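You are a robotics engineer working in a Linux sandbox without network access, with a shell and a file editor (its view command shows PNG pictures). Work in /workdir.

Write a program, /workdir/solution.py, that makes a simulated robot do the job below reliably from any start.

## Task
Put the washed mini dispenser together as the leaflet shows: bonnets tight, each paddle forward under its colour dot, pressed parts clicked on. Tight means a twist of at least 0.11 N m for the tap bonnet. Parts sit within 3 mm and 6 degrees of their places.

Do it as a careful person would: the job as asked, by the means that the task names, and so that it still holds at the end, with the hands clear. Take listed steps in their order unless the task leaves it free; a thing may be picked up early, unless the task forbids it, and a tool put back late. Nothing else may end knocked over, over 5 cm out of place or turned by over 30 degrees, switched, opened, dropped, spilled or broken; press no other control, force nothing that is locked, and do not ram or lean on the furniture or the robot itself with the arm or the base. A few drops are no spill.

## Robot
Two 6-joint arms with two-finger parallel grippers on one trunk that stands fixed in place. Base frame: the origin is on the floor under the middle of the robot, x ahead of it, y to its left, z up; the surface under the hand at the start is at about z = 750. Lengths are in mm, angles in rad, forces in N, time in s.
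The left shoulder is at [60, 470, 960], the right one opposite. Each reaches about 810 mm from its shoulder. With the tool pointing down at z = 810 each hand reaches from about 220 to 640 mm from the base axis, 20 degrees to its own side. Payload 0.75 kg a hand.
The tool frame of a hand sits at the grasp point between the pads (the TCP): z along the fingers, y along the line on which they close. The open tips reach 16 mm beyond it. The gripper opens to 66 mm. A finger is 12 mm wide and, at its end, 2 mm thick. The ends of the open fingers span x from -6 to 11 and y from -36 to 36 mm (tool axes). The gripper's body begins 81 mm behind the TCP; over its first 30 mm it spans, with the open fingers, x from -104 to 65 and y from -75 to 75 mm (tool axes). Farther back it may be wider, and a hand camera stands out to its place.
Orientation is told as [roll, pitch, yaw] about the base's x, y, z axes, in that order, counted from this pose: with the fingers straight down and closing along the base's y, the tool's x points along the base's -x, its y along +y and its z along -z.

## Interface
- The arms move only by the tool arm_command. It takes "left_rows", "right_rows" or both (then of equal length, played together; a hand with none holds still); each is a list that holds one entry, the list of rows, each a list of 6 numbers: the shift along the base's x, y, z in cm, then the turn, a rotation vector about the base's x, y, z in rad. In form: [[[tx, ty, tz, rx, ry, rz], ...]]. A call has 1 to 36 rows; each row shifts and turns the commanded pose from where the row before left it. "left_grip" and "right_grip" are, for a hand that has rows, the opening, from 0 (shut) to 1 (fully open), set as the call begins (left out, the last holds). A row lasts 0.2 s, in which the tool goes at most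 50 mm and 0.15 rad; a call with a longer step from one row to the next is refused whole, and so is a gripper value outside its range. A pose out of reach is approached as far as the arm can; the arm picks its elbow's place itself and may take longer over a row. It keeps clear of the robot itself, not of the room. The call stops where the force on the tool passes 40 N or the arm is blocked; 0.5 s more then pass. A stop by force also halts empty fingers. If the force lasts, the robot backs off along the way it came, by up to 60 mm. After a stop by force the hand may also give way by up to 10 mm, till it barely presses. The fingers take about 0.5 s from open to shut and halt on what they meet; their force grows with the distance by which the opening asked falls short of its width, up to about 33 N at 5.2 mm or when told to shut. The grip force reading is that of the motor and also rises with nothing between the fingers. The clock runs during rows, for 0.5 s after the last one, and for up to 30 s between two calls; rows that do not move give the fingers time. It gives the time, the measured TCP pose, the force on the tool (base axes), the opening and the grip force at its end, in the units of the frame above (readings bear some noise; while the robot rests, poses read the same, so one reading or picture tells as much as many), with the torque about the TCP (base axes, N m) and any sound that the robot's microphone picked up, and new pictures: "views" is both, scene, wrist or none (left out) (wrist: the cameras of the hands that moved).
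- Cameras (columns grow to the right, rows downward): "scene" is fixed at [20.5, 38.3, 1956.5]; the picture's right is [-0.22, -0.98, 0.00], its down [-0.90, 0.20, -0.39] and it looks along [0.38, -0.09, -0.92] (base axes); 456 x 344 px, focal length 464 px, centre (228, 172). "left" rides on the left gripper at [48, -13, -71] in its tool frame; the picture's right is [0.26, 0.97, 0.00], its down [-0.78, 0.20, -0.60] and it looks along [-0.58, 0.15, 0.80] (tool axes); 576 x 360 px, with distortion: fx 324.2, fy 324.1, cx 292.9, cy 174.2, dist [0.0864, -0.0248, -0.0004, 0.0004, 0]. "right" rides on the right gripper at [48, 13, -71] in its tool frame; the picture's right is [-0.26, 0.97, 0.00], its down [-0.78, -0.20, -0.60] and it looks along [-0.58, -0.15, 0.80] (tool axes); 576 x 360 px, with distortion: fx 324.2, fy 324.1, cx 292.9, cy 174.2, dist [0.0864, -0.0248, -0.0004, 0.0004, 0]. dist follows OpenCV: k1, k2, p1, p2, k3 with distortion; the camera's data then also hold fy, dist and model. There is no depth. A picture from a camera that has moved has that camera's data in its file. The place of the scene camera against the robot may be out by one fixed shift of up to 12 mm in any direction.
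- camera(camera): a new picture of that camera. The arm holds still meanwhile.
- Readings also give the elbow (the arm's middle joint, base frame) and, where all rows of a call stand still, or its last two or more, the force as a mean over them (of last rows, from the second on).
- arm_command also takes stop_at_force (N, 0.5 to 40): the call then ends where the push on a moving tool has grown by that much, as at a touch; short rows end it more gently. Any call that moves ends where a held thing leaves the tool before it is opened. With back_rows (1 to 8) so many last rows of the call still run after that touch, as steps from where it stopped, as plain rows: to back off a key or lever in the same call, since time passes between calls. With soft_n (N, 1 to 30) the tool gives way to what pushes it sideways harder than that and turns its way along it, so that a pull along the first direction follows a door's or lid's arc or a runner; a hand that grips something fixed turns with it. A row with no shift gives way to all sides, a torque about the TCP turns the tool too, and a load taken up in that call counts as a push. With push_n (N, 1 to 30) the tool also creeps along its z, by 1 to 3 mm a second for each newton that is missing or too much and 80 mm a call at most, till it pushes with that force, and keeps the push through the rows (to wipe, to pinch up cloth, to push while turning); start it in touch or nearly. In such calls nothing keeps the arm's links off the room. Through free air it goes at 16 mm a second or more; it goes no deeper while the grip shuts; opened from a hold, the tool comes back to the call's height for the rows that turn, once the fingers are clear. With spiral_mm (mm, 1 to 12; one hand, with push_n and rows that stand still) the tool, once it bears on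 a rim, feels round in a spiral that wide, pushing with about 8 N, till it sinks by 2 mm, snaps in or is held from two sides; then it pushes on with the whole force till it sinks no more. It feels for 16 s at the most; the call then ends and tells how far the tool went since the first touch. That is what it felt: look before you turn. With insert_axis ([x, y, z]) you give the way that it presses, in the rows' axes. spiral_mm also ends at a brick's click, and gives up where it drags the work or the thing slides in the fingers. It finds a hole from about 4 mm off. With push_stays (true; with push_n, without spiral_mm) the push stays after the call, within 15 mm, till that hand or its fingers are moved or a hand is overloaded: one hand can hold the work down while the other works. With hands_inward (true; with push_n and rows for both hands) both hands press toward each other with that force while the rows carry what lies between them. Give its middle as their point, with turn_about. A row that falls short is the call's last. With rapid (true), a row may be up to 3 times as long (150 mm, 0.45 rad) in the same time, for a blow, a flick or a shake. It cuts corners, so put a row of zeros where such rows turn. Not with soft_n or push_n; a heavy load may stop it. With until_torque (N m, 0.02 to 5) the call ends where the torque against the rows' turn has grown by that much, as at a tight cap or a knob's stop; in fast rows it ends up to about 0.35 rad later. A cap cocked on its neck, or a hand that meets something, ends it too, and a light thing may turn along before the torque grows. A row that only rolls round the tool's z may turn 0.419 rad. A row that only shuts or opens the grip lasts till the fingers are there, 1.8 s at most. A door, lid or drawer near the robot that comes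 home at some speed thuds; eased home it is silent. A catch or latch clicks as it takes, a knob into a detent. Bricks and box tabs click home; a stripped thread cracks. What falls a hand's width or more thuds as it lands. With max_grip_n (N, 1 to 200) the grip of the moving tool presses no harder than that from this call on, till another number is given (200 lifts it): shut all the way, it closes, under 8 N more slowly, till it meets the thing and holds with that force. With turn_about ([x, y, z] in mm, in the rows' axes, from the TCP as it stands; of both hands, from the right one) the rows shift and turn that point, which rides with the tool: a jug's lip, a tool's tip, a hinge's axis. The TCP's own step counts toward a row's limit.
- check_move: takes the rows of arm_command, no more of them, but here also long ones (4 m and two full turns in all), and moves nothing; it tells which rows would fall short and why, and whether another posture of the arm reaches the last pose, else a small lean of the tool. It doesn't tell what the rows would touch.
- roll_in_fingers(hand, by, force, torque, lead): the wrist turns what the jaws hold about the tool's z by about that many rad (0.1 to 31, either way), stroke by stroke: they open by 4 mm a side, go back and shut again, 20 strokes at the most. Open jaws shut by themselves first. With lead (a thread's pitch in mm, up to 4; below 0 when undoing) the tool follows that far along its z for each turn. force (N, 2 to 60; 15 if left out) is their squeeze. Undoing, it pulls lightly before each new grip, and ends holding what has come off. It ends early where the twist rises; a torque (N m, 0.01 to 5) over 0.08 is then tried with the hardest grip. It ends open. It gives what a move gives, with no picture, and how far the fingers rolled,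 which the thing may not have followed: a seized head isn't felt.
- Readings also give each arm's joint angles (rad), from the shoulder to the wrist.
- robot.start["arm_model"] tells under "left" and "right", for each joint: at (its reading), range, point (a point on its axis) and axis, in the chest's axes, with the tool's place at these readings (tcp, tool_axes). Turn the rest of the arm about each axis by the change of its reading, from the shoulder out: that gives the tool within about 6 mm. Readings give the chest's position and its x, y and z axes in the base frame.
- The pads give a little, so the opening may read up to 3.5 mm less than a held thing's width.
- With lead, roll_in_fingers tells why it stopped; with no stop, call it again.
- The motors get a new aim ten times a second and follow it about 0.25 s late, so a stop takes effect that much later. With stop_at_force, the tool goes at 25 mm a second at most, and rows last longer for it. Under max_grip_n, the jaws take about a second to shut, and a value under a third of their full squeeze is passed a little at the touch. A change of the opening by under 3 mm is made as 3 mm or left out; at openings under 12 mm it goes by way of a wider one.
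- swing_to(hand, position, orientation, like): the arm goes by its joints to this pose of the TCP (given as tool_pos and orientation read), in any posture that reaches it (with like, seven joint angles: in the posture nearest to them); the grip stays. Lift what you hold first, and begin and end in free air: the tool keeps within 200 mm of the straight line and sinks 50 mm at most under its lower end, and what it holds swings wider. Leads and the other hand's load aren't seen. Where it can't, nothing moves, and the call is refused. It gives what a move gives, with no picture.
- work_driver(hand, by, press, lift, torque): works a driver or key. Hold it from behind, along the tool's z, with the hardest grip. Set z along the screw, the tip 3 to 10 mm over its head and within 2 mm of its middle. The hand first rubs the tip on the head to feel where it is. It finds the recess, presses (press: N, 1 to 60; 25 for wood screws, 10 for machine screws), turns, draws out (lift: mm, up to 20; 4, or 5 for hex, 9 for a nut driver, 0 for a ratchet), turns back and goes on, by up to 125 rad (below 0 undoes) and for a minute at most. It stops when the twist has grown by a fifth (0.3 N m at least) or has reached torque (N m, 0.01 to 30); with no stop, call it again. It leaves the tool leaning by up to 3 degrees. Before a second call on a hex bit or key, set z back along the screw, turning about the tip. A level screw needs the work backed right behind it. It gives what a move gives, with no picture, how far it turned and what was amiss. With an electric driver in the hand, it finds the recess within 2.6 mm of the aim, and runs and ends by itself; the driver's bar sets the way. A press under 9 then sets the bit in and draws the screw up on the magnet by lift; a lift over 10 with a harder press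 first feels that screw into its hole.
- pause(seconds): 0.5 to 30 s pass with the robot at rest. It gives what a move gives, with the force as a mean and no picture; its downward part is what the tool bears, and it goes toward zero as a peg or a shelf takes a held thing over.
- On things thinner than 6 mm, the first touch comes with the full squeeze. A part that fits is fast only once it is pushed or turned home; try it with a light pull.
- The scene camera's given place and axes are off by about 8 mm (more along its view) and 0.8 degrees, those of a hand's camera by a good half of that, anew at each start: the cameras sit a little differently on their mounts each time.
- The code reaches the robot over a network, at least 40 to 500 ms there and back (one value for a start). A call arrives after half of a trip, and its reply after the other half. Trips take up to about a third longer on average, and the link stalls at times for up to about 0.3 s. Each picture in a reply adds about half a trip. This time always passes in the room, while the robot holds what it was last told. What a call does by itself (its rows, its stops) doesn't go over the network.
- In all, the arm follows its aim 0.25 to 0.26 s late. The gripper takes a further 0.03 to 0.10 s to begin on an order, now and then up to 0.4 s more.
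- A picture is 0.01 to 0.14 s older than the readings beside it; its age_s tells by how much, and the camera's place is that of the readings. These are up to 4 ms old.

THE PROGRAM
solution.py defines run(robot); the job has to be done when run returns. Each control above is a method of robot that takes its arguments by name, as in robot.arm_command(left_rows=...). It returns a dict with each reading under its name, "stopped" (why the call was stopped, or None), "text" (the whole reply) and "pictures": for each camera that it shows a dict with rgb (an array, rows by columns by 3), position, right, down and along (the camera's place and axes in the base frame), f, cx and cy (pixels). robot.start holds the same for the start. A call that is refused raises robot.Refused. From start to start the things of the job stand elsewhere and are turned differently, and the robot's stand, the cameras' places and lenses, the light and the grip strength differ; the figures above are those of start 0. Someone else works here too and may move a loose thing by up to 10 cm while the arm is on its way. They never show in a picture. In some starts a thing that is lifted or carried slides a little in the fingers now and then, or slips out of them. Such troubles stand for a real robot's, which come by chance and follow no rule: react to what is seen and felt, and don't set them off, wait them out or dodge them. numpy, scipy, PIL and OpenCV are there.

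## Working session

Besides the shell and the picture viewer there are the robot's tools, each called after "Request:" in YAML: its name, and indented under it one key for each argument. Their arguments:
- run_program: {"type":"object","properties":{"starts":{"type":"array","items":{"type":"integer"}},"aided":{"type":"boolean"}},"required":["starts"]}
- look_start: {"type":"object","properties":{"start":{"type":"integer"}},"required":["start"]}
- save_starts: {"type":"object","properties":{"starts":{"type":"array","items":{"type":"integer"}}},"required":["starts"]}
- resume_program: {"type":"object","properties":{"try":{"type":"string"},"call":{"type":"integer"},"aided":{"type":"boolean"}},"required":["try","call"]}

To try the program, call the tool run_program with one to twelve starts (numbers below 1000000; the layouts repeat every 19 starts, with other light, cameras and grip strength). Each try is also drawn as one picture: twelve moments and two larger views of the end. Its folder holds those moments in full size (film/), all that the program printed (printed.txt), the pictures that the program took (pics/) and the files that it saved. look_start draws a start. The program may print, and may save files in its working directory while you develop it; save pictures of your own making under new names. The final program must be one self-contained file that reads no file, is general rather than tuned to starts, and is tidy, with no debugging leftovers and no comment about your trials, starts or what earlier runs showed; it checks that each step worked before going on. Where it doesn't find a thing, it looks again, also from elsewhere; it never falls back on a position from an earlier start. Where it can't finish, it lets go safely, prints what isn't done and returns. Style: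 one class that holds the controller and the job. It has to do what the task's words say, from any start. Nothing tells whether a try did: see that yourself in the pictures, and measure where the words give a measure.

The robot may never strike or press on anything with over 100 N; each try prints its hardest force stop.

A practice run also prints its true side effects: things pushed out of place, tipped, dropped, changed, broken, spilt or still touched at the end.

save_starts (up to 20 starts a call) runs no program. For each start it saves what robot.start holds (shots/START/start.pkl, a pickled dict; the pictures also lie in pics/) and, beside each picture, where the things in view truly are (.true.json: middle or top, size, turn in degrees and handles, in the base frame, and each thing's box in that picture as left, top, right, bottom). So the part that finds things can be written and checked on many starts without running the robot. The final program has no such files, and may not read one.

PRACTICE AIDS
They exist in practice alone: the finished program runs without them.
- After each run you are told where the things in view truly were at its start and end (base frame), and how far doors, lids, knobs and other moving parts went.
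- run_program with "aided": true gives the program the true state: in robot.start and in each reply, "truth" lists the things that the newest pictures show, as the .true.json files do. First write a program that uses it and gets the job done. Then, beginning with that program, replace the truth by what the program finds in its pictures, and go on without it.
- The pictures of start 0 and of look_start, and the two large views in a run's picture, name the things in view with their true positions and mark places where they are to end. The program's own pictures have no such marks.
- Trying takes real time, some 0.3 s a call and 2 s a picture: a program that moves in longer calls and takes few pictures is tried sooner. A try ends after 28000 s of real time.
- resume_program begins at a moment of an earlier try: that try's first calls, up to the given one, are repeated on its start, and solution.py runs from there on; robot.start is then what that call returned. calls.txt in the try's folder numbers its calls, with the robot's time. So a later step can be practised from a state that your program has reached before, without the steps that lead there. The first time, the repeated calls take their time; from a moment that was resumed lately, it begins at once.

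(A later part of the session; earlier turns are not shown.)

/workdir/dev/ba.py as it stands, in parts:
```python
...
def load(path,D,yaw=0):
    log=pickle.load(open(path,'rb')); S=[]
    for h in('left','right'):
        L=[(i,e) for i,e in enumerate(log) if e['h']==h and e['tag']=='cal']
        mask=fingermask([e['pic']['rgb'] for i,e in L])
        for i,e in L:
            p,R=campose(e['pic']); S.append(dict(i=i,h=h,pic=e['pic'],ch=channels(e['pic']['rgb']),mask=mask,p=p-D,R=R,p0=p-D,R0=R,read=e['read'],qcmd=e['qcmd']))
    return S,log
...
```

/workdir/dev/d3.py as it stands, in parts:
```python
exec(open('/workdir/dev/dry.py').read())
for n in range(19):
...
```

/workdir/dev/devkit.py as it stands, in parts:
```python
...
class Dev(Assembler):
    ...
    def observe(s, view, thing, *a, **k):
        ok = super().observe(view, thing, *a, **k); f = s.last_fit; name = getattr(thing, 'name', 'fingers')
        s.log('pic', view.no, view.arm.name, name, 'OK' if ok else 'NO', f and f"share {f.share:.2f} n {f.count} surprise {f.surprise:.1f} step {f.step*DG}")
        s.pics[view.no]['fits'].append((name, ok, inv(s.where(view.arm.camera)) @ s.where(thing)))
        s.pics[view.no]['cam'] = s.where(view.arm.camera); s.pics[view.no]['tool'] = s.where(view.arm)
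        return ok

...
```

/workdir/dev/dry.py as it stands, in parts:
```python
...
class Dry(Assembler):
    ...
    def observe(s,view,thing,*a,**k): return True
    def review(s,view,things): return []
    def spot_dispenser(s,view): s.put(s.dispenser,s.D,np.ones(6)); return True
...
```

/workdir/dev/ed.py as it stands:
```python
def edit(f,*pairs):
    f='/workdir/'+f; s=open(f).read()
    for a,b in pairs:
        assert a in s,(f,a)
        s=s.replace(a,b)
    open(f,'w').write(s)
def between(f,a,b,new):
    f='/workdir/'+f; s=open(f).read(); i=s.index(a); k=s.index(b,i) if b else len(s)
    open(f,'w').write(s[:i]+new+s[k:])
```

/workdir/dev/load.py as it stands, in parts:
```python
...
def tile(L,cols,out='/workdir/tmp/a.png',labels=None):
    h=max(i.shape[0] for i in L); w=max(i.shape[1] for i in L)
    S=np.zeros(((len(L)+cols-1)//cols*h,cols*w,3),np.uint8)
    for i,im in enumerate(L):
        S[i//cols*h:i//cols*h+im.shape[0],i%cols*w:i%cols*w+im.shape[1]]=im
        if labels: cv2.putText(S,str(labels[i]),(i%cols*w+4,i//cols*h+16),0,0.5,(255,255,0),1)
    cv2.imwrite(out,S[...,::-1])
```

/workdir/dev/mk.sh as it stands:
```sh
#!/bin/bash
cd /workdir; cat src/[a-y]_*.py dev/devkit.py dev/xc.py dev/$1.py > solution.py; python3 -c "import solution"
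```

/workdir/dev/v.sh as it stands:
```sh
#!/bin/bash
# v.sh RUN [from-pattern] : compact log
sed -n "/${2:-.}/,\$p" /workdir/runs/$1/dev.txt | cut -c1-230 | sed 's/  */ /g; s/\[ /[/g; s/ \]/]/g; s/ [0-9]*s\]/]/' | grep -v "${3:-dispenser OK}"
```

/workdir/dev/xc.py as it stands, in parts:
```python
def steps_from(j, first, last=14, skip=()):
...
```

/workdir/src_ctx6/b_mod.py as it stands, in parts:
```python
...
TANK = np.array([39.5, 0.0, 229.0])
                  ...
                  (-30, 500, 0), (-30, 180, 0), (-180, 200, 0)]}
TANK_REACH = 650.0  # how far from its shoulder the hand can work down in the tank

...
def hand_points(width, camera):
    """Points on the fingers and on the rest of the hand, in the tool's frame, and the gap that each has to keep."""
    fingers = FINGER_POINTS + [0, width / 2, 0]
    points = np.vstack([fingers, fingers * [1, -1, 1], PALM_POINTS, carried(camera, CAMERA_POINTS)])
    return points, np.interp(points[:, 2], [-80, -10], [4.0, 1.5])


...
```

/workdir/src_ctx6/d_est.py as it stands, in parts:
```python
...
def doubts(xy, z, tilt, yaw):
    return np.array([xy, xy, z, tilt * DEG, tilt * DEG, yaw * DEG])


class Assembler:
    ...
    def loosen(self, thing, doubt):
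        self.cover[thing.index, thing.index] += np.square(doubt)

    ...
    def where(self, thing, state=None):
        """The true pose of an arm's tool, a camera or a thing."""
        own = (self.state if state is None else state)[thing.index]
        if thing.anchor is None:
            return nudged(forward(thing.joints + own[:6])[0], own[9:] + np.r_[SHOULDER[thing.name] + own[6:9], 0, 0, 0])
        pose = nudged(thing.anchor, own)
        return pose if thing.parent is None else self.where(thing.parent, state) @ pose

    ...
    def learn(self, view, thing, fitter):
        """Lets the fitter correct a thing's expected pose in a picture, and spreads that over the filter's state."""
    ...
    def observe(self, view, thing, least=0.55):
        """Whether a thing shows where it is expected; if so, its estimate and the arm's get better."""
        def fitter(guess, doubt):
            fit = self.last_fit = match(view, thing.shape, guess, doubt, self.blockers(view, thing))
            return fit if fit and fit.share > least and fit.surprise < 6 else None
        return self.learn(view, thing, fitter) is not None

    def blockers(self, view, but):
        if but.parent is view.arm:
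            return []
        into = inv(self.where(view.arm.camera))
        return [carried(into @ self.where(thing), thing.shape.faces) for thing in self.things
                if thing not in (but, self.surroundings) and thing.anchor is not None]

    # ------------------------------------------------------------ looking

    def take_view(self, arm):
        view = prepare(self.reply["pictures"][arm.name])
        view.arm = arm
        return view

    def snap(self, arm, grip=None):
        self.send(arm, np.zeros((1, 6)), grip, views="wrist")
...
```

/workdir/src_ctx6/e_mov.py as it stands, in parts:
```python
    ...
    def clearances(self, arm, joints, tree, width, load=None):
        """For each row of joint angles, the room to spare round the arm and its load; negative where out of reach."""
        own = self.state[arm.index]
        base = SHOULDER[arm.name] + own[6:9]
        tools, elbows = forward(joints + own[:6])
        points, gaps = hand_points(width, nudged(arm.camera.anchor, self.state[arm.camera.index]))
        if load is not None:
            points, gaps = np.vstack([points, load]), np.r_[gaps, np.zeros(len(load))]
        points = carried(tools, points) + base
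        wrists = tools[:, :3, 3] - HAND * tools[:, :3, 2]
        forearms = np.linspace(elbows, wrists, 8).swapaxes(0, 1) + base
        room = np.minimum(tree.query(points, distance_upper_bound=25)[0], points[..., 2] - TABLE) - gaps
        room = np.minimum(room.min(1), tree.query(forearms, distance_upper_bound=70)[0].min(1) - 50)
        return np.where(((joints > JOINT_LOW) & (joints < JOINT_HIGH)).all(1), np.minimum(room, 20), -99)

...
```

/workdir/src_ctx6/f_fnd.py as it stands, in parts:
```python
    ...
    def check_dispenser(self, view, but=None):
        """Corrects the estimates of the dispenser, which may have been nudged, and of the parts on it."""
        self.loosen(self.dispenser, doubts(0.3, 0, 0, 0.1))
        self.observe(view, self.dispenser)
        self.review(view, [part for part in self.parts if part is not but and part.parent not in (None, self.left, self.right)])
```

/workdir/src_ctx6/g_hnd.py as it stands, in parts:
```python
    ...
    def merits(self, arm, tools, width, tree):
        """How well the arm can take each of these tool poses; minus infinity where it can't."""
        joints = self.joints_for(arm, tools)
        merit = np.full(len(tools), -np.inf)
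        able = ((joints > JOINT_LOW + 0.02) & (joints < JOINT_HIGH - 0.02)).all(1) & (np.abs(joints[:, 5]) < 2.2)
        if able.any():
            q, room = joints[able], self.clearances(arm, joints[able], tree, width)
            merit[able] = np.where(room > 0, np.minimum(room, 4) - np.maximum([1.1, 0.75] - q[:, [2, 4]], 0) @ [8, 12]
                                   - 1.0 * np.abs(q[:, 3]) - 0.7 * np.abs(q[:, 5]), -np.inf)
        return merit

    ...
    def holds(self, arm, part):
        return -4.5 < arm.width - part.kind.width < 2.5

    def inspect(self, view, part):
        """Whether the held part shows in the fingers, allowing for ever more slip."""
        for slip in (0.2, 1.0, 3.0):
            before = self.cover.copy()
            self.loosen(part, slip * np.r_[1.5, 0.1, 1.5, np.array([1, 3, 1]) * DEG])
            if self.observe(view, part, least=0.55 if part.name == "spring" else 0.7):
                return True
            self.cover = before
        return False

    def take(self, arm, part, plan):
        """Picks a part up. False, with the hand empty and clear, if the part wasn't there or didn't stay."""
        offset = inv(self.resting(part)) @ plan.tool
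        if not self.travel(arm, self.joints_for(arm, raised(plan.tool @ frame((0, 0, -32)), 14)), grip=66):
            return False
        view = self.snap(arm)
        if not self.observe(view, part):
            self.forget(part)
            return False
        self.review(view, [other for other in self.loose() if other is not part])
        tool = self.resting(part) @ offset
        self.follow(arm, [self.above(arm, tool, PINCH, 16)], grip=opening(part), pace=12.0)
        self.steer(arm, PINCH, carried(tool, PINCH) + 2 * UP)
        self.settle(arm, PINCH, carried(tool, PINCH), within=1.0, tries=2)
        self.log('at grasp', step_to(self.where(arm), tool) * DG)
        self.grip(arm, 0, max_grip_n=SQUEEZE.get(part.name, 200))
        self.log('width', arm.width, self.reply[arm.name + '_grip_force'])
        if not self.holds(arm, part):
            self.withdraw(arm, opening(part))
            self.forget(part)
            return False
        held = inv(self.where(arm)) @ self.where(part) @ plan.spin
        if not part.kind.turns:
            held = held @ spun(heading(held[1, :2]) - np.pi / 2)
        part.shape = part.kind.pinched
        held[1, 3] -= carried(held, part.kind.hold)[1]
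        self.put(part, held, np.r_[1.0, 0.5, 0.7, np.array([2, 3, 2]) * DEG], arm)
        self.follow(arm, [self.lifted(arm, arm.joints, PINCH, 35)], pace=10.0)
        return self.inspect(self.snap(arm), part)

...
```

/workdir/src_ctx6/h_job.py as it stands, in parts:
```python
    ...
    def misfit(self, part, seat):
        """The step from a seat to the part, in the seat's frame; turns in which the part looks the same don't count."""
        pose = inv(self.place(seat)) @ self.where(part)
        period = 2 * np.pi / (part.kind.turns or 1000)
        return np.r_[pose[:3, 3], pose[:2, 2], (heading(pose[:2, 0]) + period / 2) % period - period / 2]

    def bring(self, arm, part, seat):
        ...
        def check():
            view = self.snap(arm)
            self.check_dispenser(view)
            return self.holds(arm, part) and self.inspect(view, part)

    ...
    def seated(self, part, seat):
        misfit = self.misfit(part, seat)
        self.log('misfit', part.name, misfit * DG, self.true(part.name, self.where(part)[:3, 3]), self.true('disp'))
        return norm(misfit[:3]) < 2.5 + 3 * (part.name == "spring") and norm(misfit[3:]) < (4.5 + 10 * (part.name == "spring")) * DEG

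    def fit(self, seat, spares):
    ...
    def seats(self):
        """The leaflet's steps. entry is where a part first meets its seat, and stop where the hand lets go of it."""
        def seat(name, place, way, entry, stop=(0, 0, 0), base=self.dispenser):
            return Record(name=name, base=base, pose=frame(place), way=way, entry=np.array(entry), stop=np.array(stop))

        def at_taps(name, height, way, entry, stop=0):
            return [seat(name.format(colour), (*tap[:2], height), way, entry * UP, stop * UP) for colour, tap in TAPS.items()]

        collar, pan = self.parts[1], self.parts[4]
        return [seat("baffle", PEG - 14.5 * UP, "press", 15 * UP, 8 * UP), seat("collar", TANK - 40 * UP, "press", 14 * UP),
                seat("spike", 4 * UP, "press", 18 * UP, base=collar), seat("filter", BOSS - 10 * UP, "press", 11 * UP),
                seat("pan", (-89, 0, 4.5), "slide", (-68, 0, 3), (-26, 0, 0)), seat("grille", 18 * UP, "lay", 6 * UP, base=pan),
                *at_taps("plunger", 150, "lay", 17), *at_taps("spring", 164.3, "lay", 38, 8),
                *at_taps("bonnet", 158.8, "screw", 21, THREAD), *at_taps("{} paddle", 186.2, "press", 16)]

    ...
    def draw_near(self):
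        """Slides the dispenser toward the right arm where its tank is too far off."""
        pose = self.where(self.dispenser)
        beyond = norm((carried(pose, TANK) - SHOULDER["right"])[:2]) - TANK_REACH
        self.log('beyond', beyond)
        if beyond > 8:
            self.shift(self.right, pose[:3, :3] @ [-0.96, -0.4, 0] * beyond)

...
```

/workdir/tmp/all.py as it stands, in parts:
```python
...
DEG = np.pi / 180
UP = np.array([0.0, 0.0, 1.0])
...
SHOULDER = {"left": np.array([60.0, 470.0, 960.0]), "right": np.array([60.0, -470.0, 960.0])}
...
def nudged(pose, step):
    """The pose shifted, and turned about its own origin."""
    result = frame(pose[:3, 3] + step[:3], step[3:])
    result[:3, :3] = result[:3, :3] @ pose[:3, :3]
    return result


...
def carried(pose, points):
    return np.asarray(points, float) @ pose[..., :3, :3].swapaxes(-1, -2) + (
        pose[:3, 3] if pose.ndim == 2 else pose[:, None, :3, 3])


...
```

View /workdir/tmp/a.png

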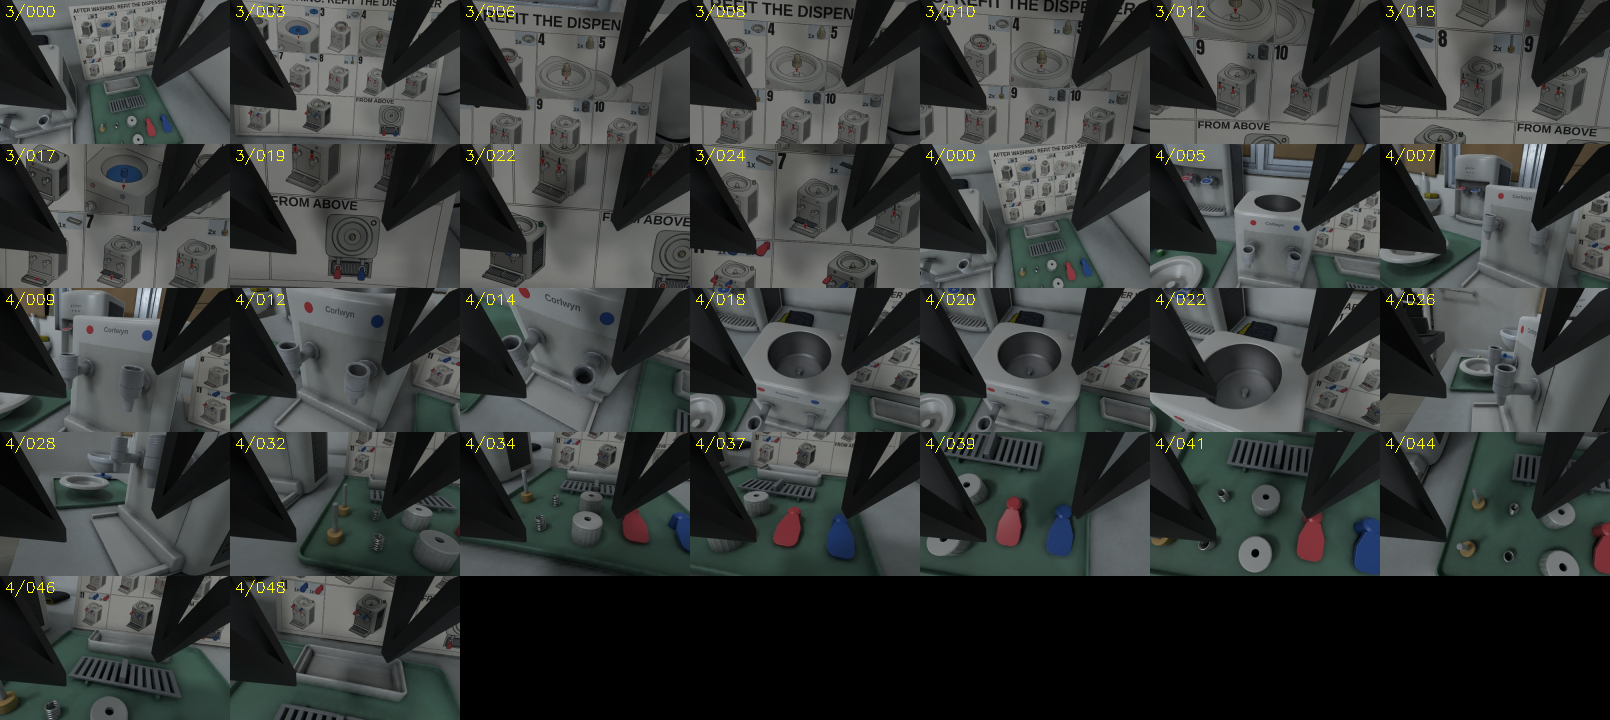

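```bash
cd /workdir && python3 - <<'E'
exec(open('/workdir/dev/load.py').read())
L=[]
for f in ('003','008','006','024'):
    im=cv2.imread(f'runs/003_start0/pics/{f}_right.png')[::-1,::-1,::-1].astype(float); im=np.clip(im/np.percentile(im,99.5),0,1)*255
    L.append(cv2.resize(im.astype(np.uint8),None,fx=1.6,fy=1.6,interpolation=cv2.INTER_CUBIC))
tile(L,2)
E
```

```text
(no output)
```

View /workdir/tmp/a.png

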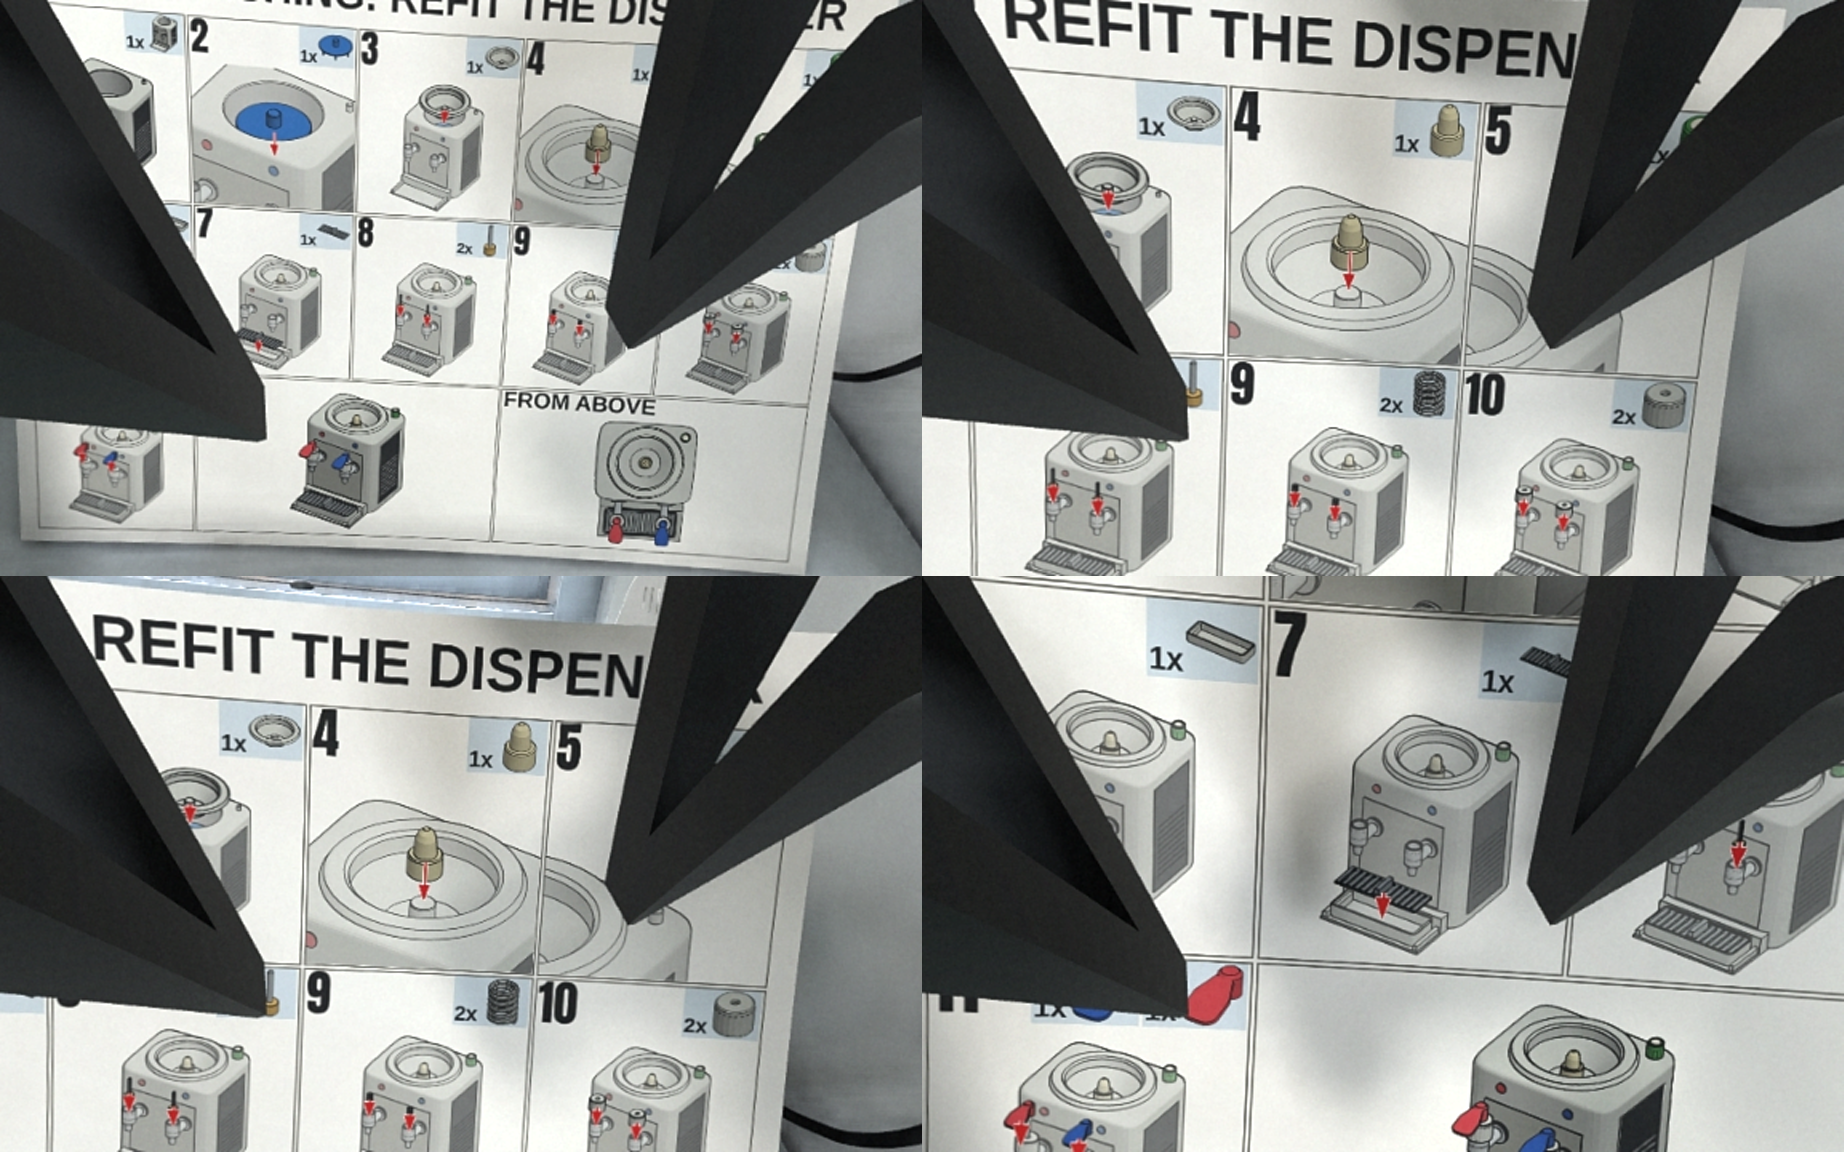

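View /workdir/runs/021_start3/film.png

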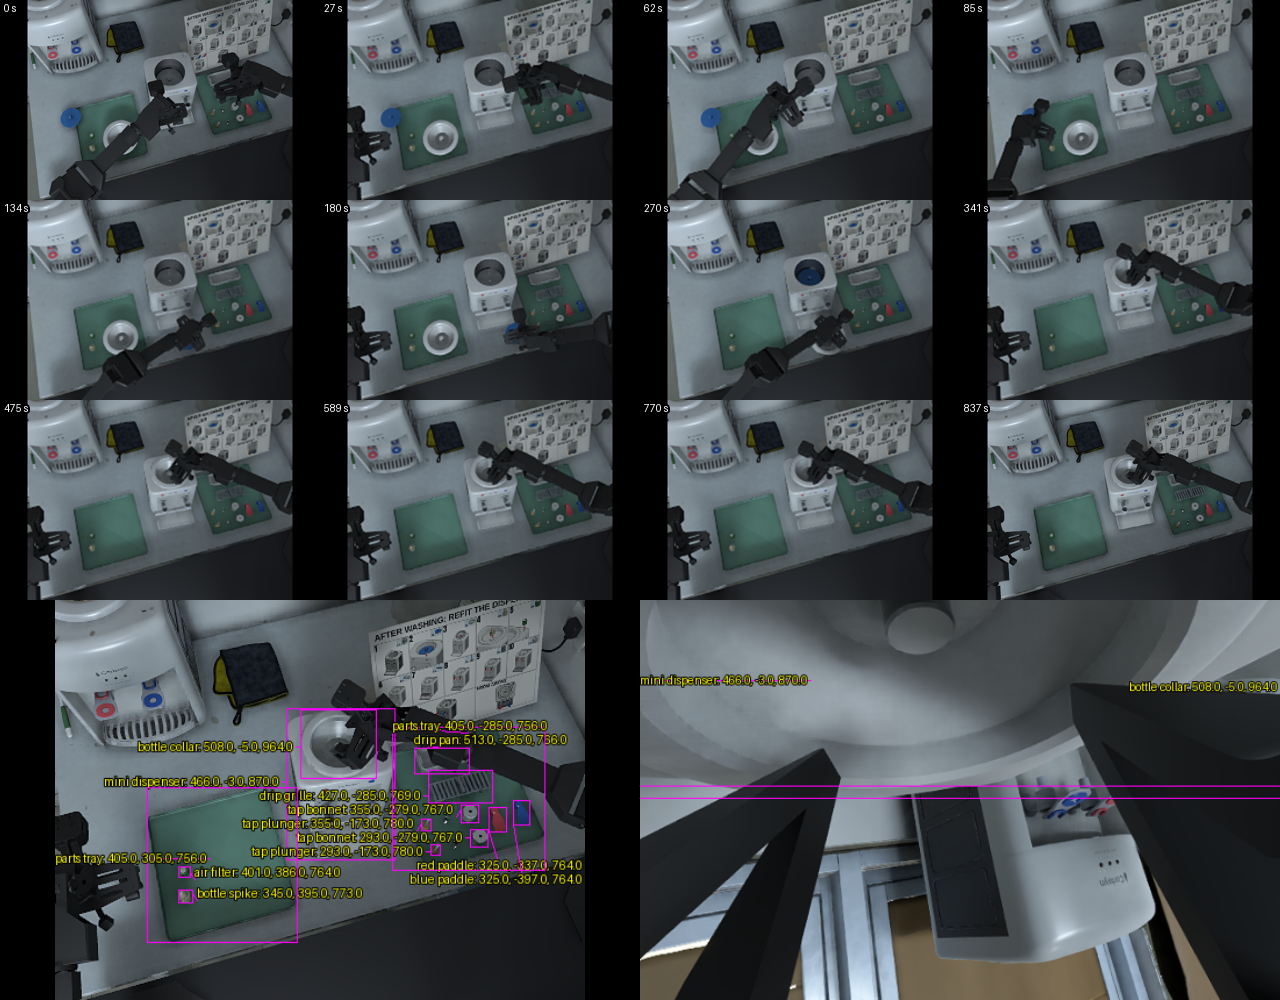

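```bash
cd /workdir && python3 - <<'E'
exec(open('dev/ed.py').read())
edit('src/d_est.py',
('''        """Whether a thing shows where it is expected; if so, its estimate and the arm's get better."""
''','''        """The match of a thing where it is expected, or None; with it, its estimate and the arm's get better."""
'''),
('''        return self.learn(view, thing, fitter) is not None
''','''        return self.learn(view, thing, fitter)

    def track(self, view, thing, doubt, least=0.55):
        """Whether a thing shows that may have moved by up to about that much."""
        before, best = (self.state, self.cover), (0.0, self.state, self.cover)
        for rank, share in enumerate((0.06, 0.3, 1.0)):
            self.state, self.cover = (values.copy() for values in before)
            self.loosen(thing, share * doubt)
            fit = self.observe(view, thing, least)
            merit = fit.share - 0.04 * rank - 0.008 * fit.surprise ** 2 if fit else 0
            if merit > best[0]:
                best = merit, self.state, self.cover
            if best[0] > 0.8:
                break
        merit, self.state, self.cover = best
        return merit > 0
'''))
between('src/g_hnd.py','    def inspect(','    def take(','''    def inspect(self, view, part):
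        """Whether the held part shows in the fingers, where it may have slid."""
        return self.holds(view.arm, part) and self.track(view, part, np.r_[5, 0.3, 5, np.array([3, 10, 3]) * DEG])

''')
edit('src/g_hnd.py',("np.where(room > 0, np.minimum(room, 4)","np.where(room > -1, np.minimum(room, 4)"))
edit('src/f_fnd.py',('''        self.loosen(self.dispenser, doubts(0.3, 0, 0, 0.1))
        self.observe(view, self.dispenser)
''','''        self.track(view, self.dispenser, doubts(5, 0, 0, 1.5), least=0.7)
'''))
edit('src/e_mov.py',("hand_points(width, nudged(arm.camera.anchor, self.state[arm.camera.index]))","hand_points(width, arm.camera.anchor)"))
edit('src/h_job.py',
("            return self.holds(arm, part) and self.inspect(view, part)","            return self.inspect(view, part)"),
('seat("collar", TANK - 40 * UP, "press", 14 * UP)','seat("collar", TANK - 39 * UP, "lay", 14 * UP)'),
('''        return norm(misfit[:3]) < 2.5 + 3 * (part.name == "spring") and norm(misfit[3:]) < (4.5 + 10 * (part.name == "spring")) * DEG
''','''        slack = 2 if self.clicked or part.name == "spring" else 1
        return norm(misfit[:3]) < 2.5 * slack and norm(misfit[3:5]) < 5 * slack * DEG and abs(misfit[5]) < 4.5 * DEG
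'''),
('''        beyond = norm((carried(pose, TANK) - SHOULDER["right"])[:2]) - TANK_REACH
''','''        beyond = norm((carried(pose, TANK) - SHOULDER["right"] - self.state[self.right.index[6:9]])[:2]) - TANK_REACH
'''),
("        if beyond > 8:","        if beyond > 15:"))
edit('src/b_mod.py',("TANK_REACH = 650.0","TANK_REACH = 640.0"))
edit('dev/devkit.py',("s.pics[view.no]['fits'].append((name, ok,","s.pics[view.no]['fits'].append((name, bool(ok),"))
edit('dev/dry.py',("    def review(s","    def track(s,*a,**k): return True\n    def review(s"))
E
cat > dev/xr.sh <<'E'
#!/bin/bash
# xr.sh RUN/cp_N firststep [last] : build a resume experiment
cd /workdir; cat > dev/x11.py <<F

RESUME = '$1'
def experiment(j):
    steps_from(j, $2, ${3:-14})
F
dev/mk.sh x11
E
chmod +x dev/xr.sh; dev/xr.sh 021_start3/cp_82 1
```

```text
(no output)
```

Request:
resume_program:
  try: "021_start3"
  call: 82
  aided: true

```text
start 3: the program ran to its end; ended at 927 s after 260 calls; force stops 0; side effects: none; picture: runs/022_start3/film.png
truly, at the start (base frame, mm): mini dispenser middle [466.0, -3.0, 870.0], turned -94.0 degrees; bottle collar middle [350.0, 260.0, 778.0], turned -90.0 degrees; tap plunger middle [293.0, -173.0, 780.0], turned -90.0 degrees; tap spring middle [293.0, -223.0, 763.0], turned -90.0 degrees; tap plunger middle [355.0, -173.0, 780.0], turned -90.0 degrees; tap spring middle [355.0, -223.0, 763.0], turned -90.0 degrees; drip pan middle [513.0, -285.0, 766.0], turned -90.0 degrees; drip grille middle [427.0, -285.0, 769.0], turned -90.0 degrees; tank baffle middle [510.0, 465.0, 770.0], turned 167.0 degrees; bottle spike middle [345.0, 395.0, 773.0], turned -90.0 degrees; air filter middle [401.0, 386.0, 764.0], turned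 -128.0 degrees; tap bonnet middle [293.0, -279.0, 767.0], turned -90.0 degrees; red paddle middle [325.0, -337.0, 764.0], turned -90.0 degrees; tap bonnet middle [355.0, -279.0, 767.0], turned -90.0 degrees; blue paddle middle [325.0, -397.0, 764.0], turned -90.0 degrees; parts tray middle [405.0, -285.0, 756.0], turned -90.0 degrees
truly, at the end (base frame, mm): mini dispenser middle [466.0, -3.0, 870.0], turned -94.0 degrees; bottle collar middle [508.0, -5.0, 964.0], turned 138.0 degrees; tap plunger middle [293.0, -173.0, 780.0], turned -90.0 degrees; tap spring middle [293.0, -223.0, 763.0], turned -90.0 degrees; tap plunger middle [355.0, -173.0, 780.0], turned -90.0 degrees; tap spring middle [355.0, -223.0, 763.0], turned -90.0 degrees; drip pan middle [513.0, -285.0, 766.0], turned -90.0 degrees; drip grille middle [427.0, -285.0, 769.0], turned -90.0 degrees; bottle spike middle [274.0, -21.0, 769.0], turned -133.0 degrees; air filter middle [401.0, 386.0, 764.0], turned -128.0 degrees; tap bonnet middle [293.0, -279.0, 767.0], turned -90.0 degrees; red paddle middle [325.0, -337.0, 764.0], turned -90.0 degrees; tap bonnet middle [355.0, -279.0, 767.0], turned -90.0 degrees; blue paddle middle [325.0, -397.0, 764.0], turned -90.0 degrees; parts tray middle [405.0, -285.0, 756.0], turned -90.0 degrees; parts tray middle [405.0, 305.0, 756.0], turned -90.0 degrees
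truly, parts that move: blue cold water paddle turns from 0 (shut) to 20 (open) degrees: -0 at the start, -0 to -0 on the way, -0 at the end
calls 342 pics 43 real 1128
```

```bash
cd /workdir && dev/v.sh 022_start3 "STEP 1" "route\|spin merit\|NO None" | head -120 | cut -c1-200
```

```text
[82] STEP 1 collar
[82] plan right collar None
[82] plan left collar lean 0 here 3.6 there 3.9 q [-1.17 0.86 1.17 0. 1.14 -0.08]
[82] plan right collar None
[85] pic 0 left collar OK share 0.91 n 275 surprise 0.9 step [-0.6 -0.3 0.11 -0.04 -0. -0.04]
[88] at grasp [0.72 -0.33 -0.26 -0.21 -0.27 -0.16]
[89] width 18.9 33.8
[91] pic 1 left collar OK share 0.75 n 112 surprise 1.3 step [-0.02 -0.58 0.73 0.05 -0.58 0.7]
[91] pic 1 left collar OK share 0.77 n 111 surprise 0.7 step [-0.04 -0.61 0.77 -0.13 -0.11 0.61]
[91] pic 1 left collar OK share 0.71 n 113 surprise 0.3 step [-0.03 -0.6 0.79 -0.08 -0.53 0.87]
[93] set F [-2.2 5. 2.2] w 18.9 q3 1.16 lag [0. 22. -5. -0. 3. 4.] part [0.08 0.95 2.84 0.09 -0.22 0.27] Tz 0.0 <[264.0, -18.0, 778.0] yaw -133.0 tilt 0 z [753.0, 802.0]> 
[94] set F [0.6 -0.8 13.4] w 18.9 q3 1.16 lag [0. 30. 2. -2. -1. -0.] part [1.14 -0.51 -0.94 -0.24 -0.47 0.22] Tz -0.02 <[264.0, -19.0, 774.0] yaw -133.0 tilt 0 z [750.0, 798.0]> 
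[98] pic 2 left collar OK share 0.86 n 269 surprise 0.5 step [0.63 -0.84 0.25 -0.34 0.15 0.12]
[99] plan right collar lean 25 here 2.2 there 0.1 q [0.82 0.84 0.63 -0.07 1.27 0.1]
[101] pic 3 right collar OK share 0.86 n 221 surprise 3.9 step [0.63 0.29 -3.5 0.33 0.13 0.18]
[103] >> right hand out of reach, approached as far as the arm can: row 4 (row 4: the arm would meet the robot's body; short by 3.0 mm and 0.0 rad)
[105] at grasp [-0.4 -0.66 -10.72 -0.03 0.56 0.29]
[106] width 0.0 25.7
[110] pic 4 right collar OK share 0.87 n 397 surprise 1.9 step [-0. -1.8 2.55 0.03 0.01 0.01]
[110] plan right collar lean 25 here 2.2 there 0.1 q [0.82 0.84 0.63 -0.07 1.27 0.1]
[112] pic 5 right collar OK share 0.91 n 225 surprise 1.2 step [-0.62 -0.54 0.53 -0.16 -0.04 -0.13]
[116] at grasp [0.68 0.63 -3.85 0.98 -1.84 2.71]
[117] width 18.6 33.0
[119] pic 6 right collar OK share 0.87 n 130 surprise 1.1 step [-0.11 -0.4 0.76 -0.03 -0.02 -0.12]
[121] pic 7 right collar OK share 0.79 n 125 surprise 0.8 step [-0.06 -0.19 -0.1 0.01 0.16 -0.04]
[121] pic 7 right collar OK share 0.82 n 125 surprise 0.6 step [-0.06 -0.2 -0.09 0.09 0.55 -0.24]
[121] pic 7 right collar OK share 0.82 n 123 surprise 0.4 step [-0.07 -0.19 -0.14 -0.15 -0.96 0.56]
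[121] seen F [3.2 4.2 3.2] w 18.6 q3 0.56 lag [-1. 20. 7. 1. 2. -7.] part [0.18 0.77 40.17 -1.61 -2.11 0.16] Tz 0.0 <[506.0, -6.0, 1004.0] yaw 140.0 tilt 3 z [977.0, 1032.0]> 
[124] pic 8 right collar OK share 0.79 n 125 surprise 0.2 step [-0.01 -0.01 0. 0.03 0.05 -0.03]
[124] pic 8 right collar OK share 0.78 n 125 surprise 0.6 step [0.01 -0.01 0.03 -0.09 -0.47 0.27]
[124] pic 8 right collar OK share 0.83 n 125 surprise 0.1 step [-0.02 -0.01 0. 0.07 0.25 -0.15]
[124] seen F [-4.1 -5.2 -1.4] w 18.6 q3 0.56 lag [1. 25. -2. 1. 0. -3.] part [0.23 -0.8 19.7 -0.26 -0.28 -0.07] Tz 0.04 <[507.0, -7.0, 983.0] yaw 140.0 tilt 0 z [959.0, 1008.0]> 
[126] settled F [-2.6 -2.1 -2.6] w 18.6 q3 0.54 lag [0. 9. 2. -1. 2. -6.] part [-0.27 0.55 18.01 0.28 -0.42 -0.1] Tz 0.0 <[506.0, -6.0, 981.0] yaw 139.0 tilt 1 z [956.0, 1006.0]> 
[127] lower 8 0 F [2. 1.7 1.8] w 18.6 q3 0.55 lag [0. 26. -7. 2. 7. -7.] part [0.24 0.57 10.11 0.67 -0.06 -0.14] Tz -0.01 <[507.0, -5.0, 974.0] yaw 139.0 tilt 1 z [948.0, 1000.0]> 
[128] lower 8 0.0 F [-13.2 -13.9 -5.1] w 18.6 q3 0.57 lag [0. 34. -23. 3. 15. -7.] part [0.31 -0.3 1.95 1.02 0.33 0.16] Tz 0.0 <[507.0, -6.0, 966.0] yaw 138.0 tilt 1 z [939.0, 992.0]> 
[129] lower 8 0.0 F [5.3 5.3 5.5] w 18.6 q3 0.57 lag [0. 27. -3. 0. 5. 0.] part [0.69 0.14 1.88 0.91 0.2 0.15] Tz -0.05 <[507.0, -6.0, 965.0] yaw 138.0 tilt 1 z [940.0, 991.0]> 
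[130] lower 8 2.5 F [-13.3 -12.9 -2.] w 18.6 q3 0.57 lag [-0. 29. 5. 2. 0. -2.] part [1.07 -0.08 0.6 0.93 0.33 0.03] Tz 0.09 <[508.0, -6.0, 964.0] yaw 138.0 tilt 0 z [940.0, 988.0]> 
[134] pic 9 right collar OK share 0.80 n 196 surprise 0.5 step [-0.74 -0.48 0.28 -0.11 -0.02 -0.08]
[134] let go [1.73 -0.29 0.05 -0.14 -0. -0.12] <[508.0, -6.0, 964.0] yaw 138.0 tilt 0 z [940.0, 988.0]>
[134] misfit collar [1.73 -0.29 0.05 -0.14 -0. -0.12] <[508.0, -6.0, 964.0] yaw 138.0 tilt 0 z [940.0, 988.0]> <[466.0, -3.0, 870.0] yaw -94.0 tilt 0 z [750.0, 989.0]>
[134] CHECKPOINT done 1 collar 134
[134] STEP 2 spike
[134] plan right spike None
[134] plan left spike lean 0 here 2.7 there 4.0 q [-1.15 0.86 1.14 0. 1.17 -0.06]
[134] plan right spike None
[137] pic 10 left spike OK share 0.94 n 118 surprise 1.1 step [-0.16 -0.59 0.76 0.07 0.2 0.15]
[137] pic 10 left filter OK share 1.00 n 69 surprise 0.7 step [0.11 -0.14 0. 0.17 -0.01 -0.03]
[140] at grasp [0.32 -0.15 0.37 -0.01 0.18 0.01]
[141] width 15.7 33.5
[143] pic 11 left spike OK share 0.93 n 98 surprise 0.9 step [-0.38 0.61 -0.05 0.39 -0.41 -0.09]
[145] set F [-0.2 1.4 2.9] w 15.7 q3 1.15 lag [0. 25. -3. 0. 0. 0.] part [-0.43 -0.07 4.81 -0.16 -0.01 0.19] Tz 0.0 <[273.0, -19.0, 774.0] yaw -139.0 tilt 0 z [755.0, 794.0]> 
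[146] set F [-5.6 12.6 7.3] w 15.7 q3 1.15 lag [0. 32. 2. -0. -1. -0.] part [0.15 -1.41 -0.03 -0.42 -0.12 0.19] Tz 0.01 <[274.0, -20.0, 770.0] yaw -139.0 tilt 0 z [750.0, 789.0]> 
[150] pic 12 left spike OK share 0.95 n 126 surprise 0.3 step [0.08 -0.04 0.54 -0.52 0.06 0.04]
[151] plan right spike lean 38 here 1.8 there 1.0 q [0.82 0.61 1.07 -0.06 0.82 0.05]
[153] pic 13 right spike OK share 0.93 n 85 surprise 0.5 step [-0.02 -0.03 -0.17 0.19 0. 0.11]
[153] pic 13 right pan OK share 0.89 n 140 surprise 0.7 step [-0.12 0.42 -0.02 -0.06 -0.15 -0.17]
[153] pic 13 right grille OK share 0.86 n 85 surprise 1.5 step [-0.45 -0.25 -0.31 -0.02 0.04 0.17]
[153] pic 13 right plunger OK share 0.83 n 54 surprise 0.4 step [0.06 -0.07 0.01 -0.02 -0.05 -0.19]
[153] pic 13 right spring OK share 0.88 n 24 surprise 0.1 step [-0.03 -0.02 0.02 -0.01 -0.02 -0.05]
[157] at grasp [0.57 1.48 -1.52 0.29 0.52 0.06]
[158] width 15.9 33.2
[160] pic 14 right spike OK share 0.84 n 143 surprise 2.1 step [-0.56 -0.35 -1.79 0.16 0.01 -0.41]
[162] pic 15 right spike OK share 0.60 n 143 surprise 2.0 step [0. -0.39 0.34 -0.65 0.52 0.06]
[162] pic 15 right spike OK share 0.68 n 149 surprise 3.3 step [-0.57 -3.25 0.39 6.85 -1.43 -0.27]
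[162] pic 15 right spike OK share 0.71 n 148 surprise 1.4 step [-0.5 -3.48 0.3 7.78 -0.89 0.33]
[162] seen F [0.8 1.9 3.2] w 15.7 q3 1.01 lag [1. 20. 14. -7. 2. -1.] part [1.82 1.09 44.76 4.46 -2.26 0.1] Tz 0.01 <[508.0, -5.0, 1009.0] yaw -59.0 tilt 3 z [988.0, 1029.0]> 
[165] pic 16 right spike OK share 0.71 n 148 surprise 0.7 step [0.06 0.02 0.07 -0.23 0.15 0.06]
[165] pic 16 right spike OK share 0.96 n 152 surprise 2.9 step [0.28 0.77 0.39 -7.88 -0.71 0.44]
[165] seen F [-3.4 -4. -0.4] w 15.4 q3 1.23 lag [-2. 20. -2. 3. 4. -1.] part [0.2 -1.08 22.74 -8.04 0.84 0.17] Tz -0.01 <[506.0, -9.0, 986.0] yaw -60.0 tilt 8 z [965.0, 1008.0]> 
[167] settled F [-6.5 -5.6 -1.1] w 15.4 q3 1.23 lag [0. 19. -0. -6. 3. 2.] part [0.08 0.64 19.95 -7.76 0.19 0.14] Tz 0.05 <[506.0, -8.0, 984.0] yaw -60.0 tilt 8 z [962.0, 1005.0]> 
[168] lower 8 0 F [-0.5 -0.5 2.9] w 15.4 q3 1.23 lag [0. 23. 0. 0. 3. -4.] part [0.67 0.08 13.98 -7.38 0.33 0.07] Tz -0.01 <[507.0, -8.0, 978.0] yaw -60.0 tilt 8 z [956.0, 999.0]> 
[169] lower 8 0.0 F [-1.5 0.2 2.] w 15.4 q3 1.23 lag [0. 25. 0. -5. 5. 2.] part [0.42 0.76 9.24 -6.91 0.16 0.07] Tz -0.05 <[506.0, -7.0, 973.0] yaw -60.0 tilt 7 z [951.0, 994.0]> 
[170] lower 8 0.0 F [-5. -4.3 2.6] w 15.4 q3 1.23 lag [0. 27. 0. -0. 1. -4.] part [0.6 0.14 5.56 -6.64 0.3 -0.01] Tz -0.04 <[506.0, -7.0, 970.0] yaw -60.0 tilt 7 z [949.0, 991.0]> 
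[171] lower 8 0.0 F [-4.7 -4.6 1.5] w 15.4 q3 1.23 lag [0. 29. 0. -5. 6. 4.] part [0.55 0.79 5.51 -6.62 0.17 0.08] Tz 0.05 <[506.0, -7.0, 970.0] yaw -60.0 tilt 7 z [948.0, 991.0]> 
[172] lower 8 2.5 F [-4.5 -5.3 3.8] w 15.4 q3 1.23 lag [-0. 35. 6. -2. 8. -2.] part [0.87 0.39 5.63 -6.63 0.26 0.04] Tz 0.03 <[507.0, -7.0, 969.0] yaw -60.0 tilt 7 z [948.0, 990.0]> 
[173] lower 8 5.0 F [-5.5 -7.6 6.6] w 15.4 q3 1.22 lag [-1. 40. 10. 12. 9. -12.] part [1.3 -0.34 5.5 -6.62 0.43 0.1] Tz 0.02 <[507.0, -7.0, 968.0] yaw -60.0 tilt 6 z [947.0, 989.0]> 
[174] lower 8 7.5 F [-4.5 -4.4 8.7] w 15.4 q3 1.22 lag [-0. 46. 11. 2. 14. -4.] part [0.88 0.28 3.86 -6.39 0.09 -0.16] Tz 0.07 <[507.0, -7.0, 968.0] yaw -61.0 tilt 6 z [947.0, 989.0]> 
[177] set F [-2.9 -6.5 2.7] w 15.4 q3 1.19 lag [-3. 23. 0. 1. -14. -6.] part [0.02 -2.6 5.28 -0.1 -0.38 -0.96] Tz -0.1 <[274.0, -22.0, 775.0] yaw -136.0 tilt 1 z [755.0, 795.0]> 
[178] set F [-0.6 2.6 6.1] w 15.4 q3 1.19 lag [-2. 33. 0. 7. -10. -7.] part [-0.17 0.06 0.84 0.45 -0.48 -0.55] Tz -0.14 <[274.0, -21.0, 770.0] yaw -136.0 tilt 1 z [750.0, 790.0]> 
[182] pic 17 right spike OK share 0.96 n 68 surprise 0.9 step [0.13 -0.75 0.51 1.53 -0.3 -0.06]
[182] plan right spike lean 38 here 1.8 there 1.0 q [0.82 0.61 1.07 -0.06 0.82 0.05]
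[184] pic 18 right spike OK share 0.95 n 98 surprise 2.2 step [-0.48 -0.48 -0.53 -0.23 0.03 0.01]
[184] pic 18 right pan OK share 0.84 n 140 surprise 0.6 step [0.23 0. -0.09 -0.04 -0.05 -0.08]
[184] pic 18 right grille OK share 0.89 n 83 surprise 0.9 step [-0.1 -0.05 -0.03 0.08 0.06 0.11]
[184] pic 18 right plunger OK share 0.85 n 55 surprise 0.6 step [0.11 -0.03 0. -0.02 -0.03 -0.12]
[184] pic 18 right spring OK share 0.79 n 24 surprise 0.2 step [0.02 -0.02 0.01 -0.03 0.04 0.14]
[184] pic 18 right bonnet OK share 1.00 n 37 surprise 0.9 step [-0.08 0.32 -0.18 -0.03 0.02 0.05]
[188] at grasp [0.55 0.2 2.14 -0.38 -0.05 0.17]
[189] width 15.9 32.4
[191] pic 19 right spike OK share 0.67 n 127 surprise 2.6 step [0.53 -0.23 0.04 6.34 -1.1 1.45]
[191] pic 19 right spike OK share 0.70 n 127 surprise 2.2 step [0.53 -0.26 0.05 6.47 -1. 1.52]
[191] pic 19 right spike OK share 0.69 n 127 surprise 1.4 step [0.5 -0.31 -0.29 6.95 -0.94 1.3]
[193] pic 20 right spike OK share 0.67 n 126 surprise 0.6 step [0.03 -0.08 0.14 -0.07 0.22 0.11]
[193] pic 20 right spike OK share 0.66 n 128 surprise 0.6 step [0.03 -0.2 0.07 0.24 -0.11 0.31]
[193] pic 20 right spike OK share 0.65 n 128 surprise 0.8 step [0.18 -0.27 -0.01 0.46 0.01 0.64]
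[193] seen F [0.5 2.5 4.1] w 15.7 q3 1.11 lag [-2. 17. 13. -8. -3. 4.] part [1.56 0.97 42.39 -2.63 -0.84 0.06] Tz -0.11 <[507.0, -6.0, 1006.0] yaw -76.0 tilt 9 z [984.0, 1028.0]> 
[196] pic 21 right spike OK share 0.67 n 128 surprise 0.5 step [-0.01 -0.11 -0.02 0.07 0.27 -0.01]
[196] pic 21 right spike OK share 0.85 n 130 surprise 2.4 step [0.13 0.09 0.96 -6.22 0.34 0.19]
[196] pic 21 right spike OK share 0.91 n 130 surprise 0.9 step [0.14 0.51 0.77 -7.27 0.54 -0.09]
[196] seen F [-6.4 -6. -0.7] w 15.7 q3 1.13 lag [-0. 19. -1. -0. -2. -3.] part [0.84 0.22 21.48 -7.11 2.88 0.02] Tz -0.08 <[505.0, -7.0, 985.0] yaw -77.0 tilt 8 z [964.0, 1006.0]> 
[201] settled F [2.3 3.6 1.6] w 15.7 q3 1.13 lag [0. 9. 0. -5. 6. 0.] part [0.45 0.8 20.18 -7.01 2.71 0.04] Tz -0.07 <[505.0, -7.0, 983.0] yaw -77.0 tilt 8 z [962.0, 1005.0]> 
[202] lower 8 0 F [-9.2 -10.6 -1.8] w 15.7 q3 1.13 lag [0. 20. -4. -7. 4. 2.] part [-0.86 0.73 9.11 -5.86 2.86 0.11] Tz 0.12 <[504.0, -7.0, 973.0] yaw -77.0 tilt 7 z [952.0, 994.0]> 
[203] lower 8 0.0 F [-5.2 -7.6 2.9] w 15.7 q3 1.13 lag [0. 27. 2. 1. -1. -7.] part [0.77 0.1 6.03 -5.94 3.09 0.08] Tz -0.04 <[506.0, -6.0, 970.0] yaw -77.0 tilt 7 z [949.0, 991.0]> 
[204] lower 8 0.0 F [1.7 3.9 7.5] w 15.7 q3 1.13 lag [0. 30. -3. 5. 13. -6.] part [1.55 0.12 5.87 -6.24 3.09 0.07] Tz -0.11 <[506.0, -6.0, 970.0] yaw -77.0 tilt 7 z [948.0, 991.0]> 
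[205] lower 8 2.5 F [-0.4 1.6 9.4] w 15.7 q3 1.13 lag [-0. 36. 4. 10. 13. -5.] part [2.01 0.13 6.23 -6.42 3. -0.07] Tz -0.14 <[506.0, -6.0, 969.0] yaw -77.0 tilt 7 z [948.0, 990.0]> 
[206] lower 8 5.0 F [-4.6 -7.1 7.4] w 15.7 q3 1.13 lag [-1. 38. 10. 15. 8. -10.] part [1.56 -0.18 4.44 -6.19 2.94 0.12] Tz 0.11 <[506.0, -6.0, 968.0] yaw -77.0 tilt 6 z [948.0, 989.0]> 
[207] lower 8 7.5 F [-1.9 -4.4 11.4] w 15.7 q3 1.13 lag [-2. 47. 11. 18. 14. -7.] part [1.71 0.64 4.75 -6.32 2.92 -0.02] Tz 0.14 <[506.0, -6.0, 968.0] yaw -78.0 tilt 6 z [947.0, 989.0]> 
[210] set F [-2.1 -4.3 3.5] w 15.7 q3 1.15 lag [0. 22. 0. -5. -6. -3.] part [-0.77 -1.21 4.08 0. -0.38 -0.76] Tz -0.09 <[273.0, -21.0, 774.0] yaw -135.0 tilt 2 z [754.0, 794.0]> 
[211] set F [-3.2 -8.1 8.9] w 15.7 q3 1.16 lag [0. 32. 0. 2. -8. -7.] part [0.12 -0.14 0.08 0.3 -0.59 -0.59] Tz -0.01 <[274.0, -20.0, 770.0] yaw -134.0 tilt 1 z [750.0, 790.0]> 
[215] pic 22 right spike OK share 0.93 n 88 surprise 0.8 step [-0.63 -0.75 0.16 1.31 -0.27 -0.19]
[215] plan right spike lean 38 here 1.8 there 1.0 q [0.82 0.61 1.07 -0.06 0.82 0.05]
[217] pic 23 right spike OK share 0.92 n 107 surprise 1.7 step [0.35 0.41 0.13 0.12 -0.01 0.01]
[217] pic 23 right pan OK share 0.86 n 139 surprise 0.7 step [-0.46 -0.53 0.03 0.07 -0.06 -0.]
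[217] pic 23 right grille OK share 0.81 n 84 surprise 0.5 step [-0.14 -0.05 -0.06 0. 0.02 0.06]
[217] pic 23 right plunger OK share 0.84 n 56 surprise 0.7 step [-0.21 0.08 -0.14 -0.01 -0.02 -0.09]
[217] pic 23 right spring OK share 0.96 n 24 surprise 0.4 step [0.04 0.05 0.08 0.04 0.03 0.09]
[217] pic 23 right bonnet OK share 0.95 n 37 surprise 0.4 step [0. 0.08 -0.02 -0.07 0.01 -0.02]
[221] at grasp [0.5 1.27 0.38 -0.7 0.27 0.31]
[222] width 15.9 33.7
[224] pic 24 right spike OK share 0.70 n 131 surprise 2.4 step [-0.02 -0.39 -1.15 5.74 -0.93 0.69]
```

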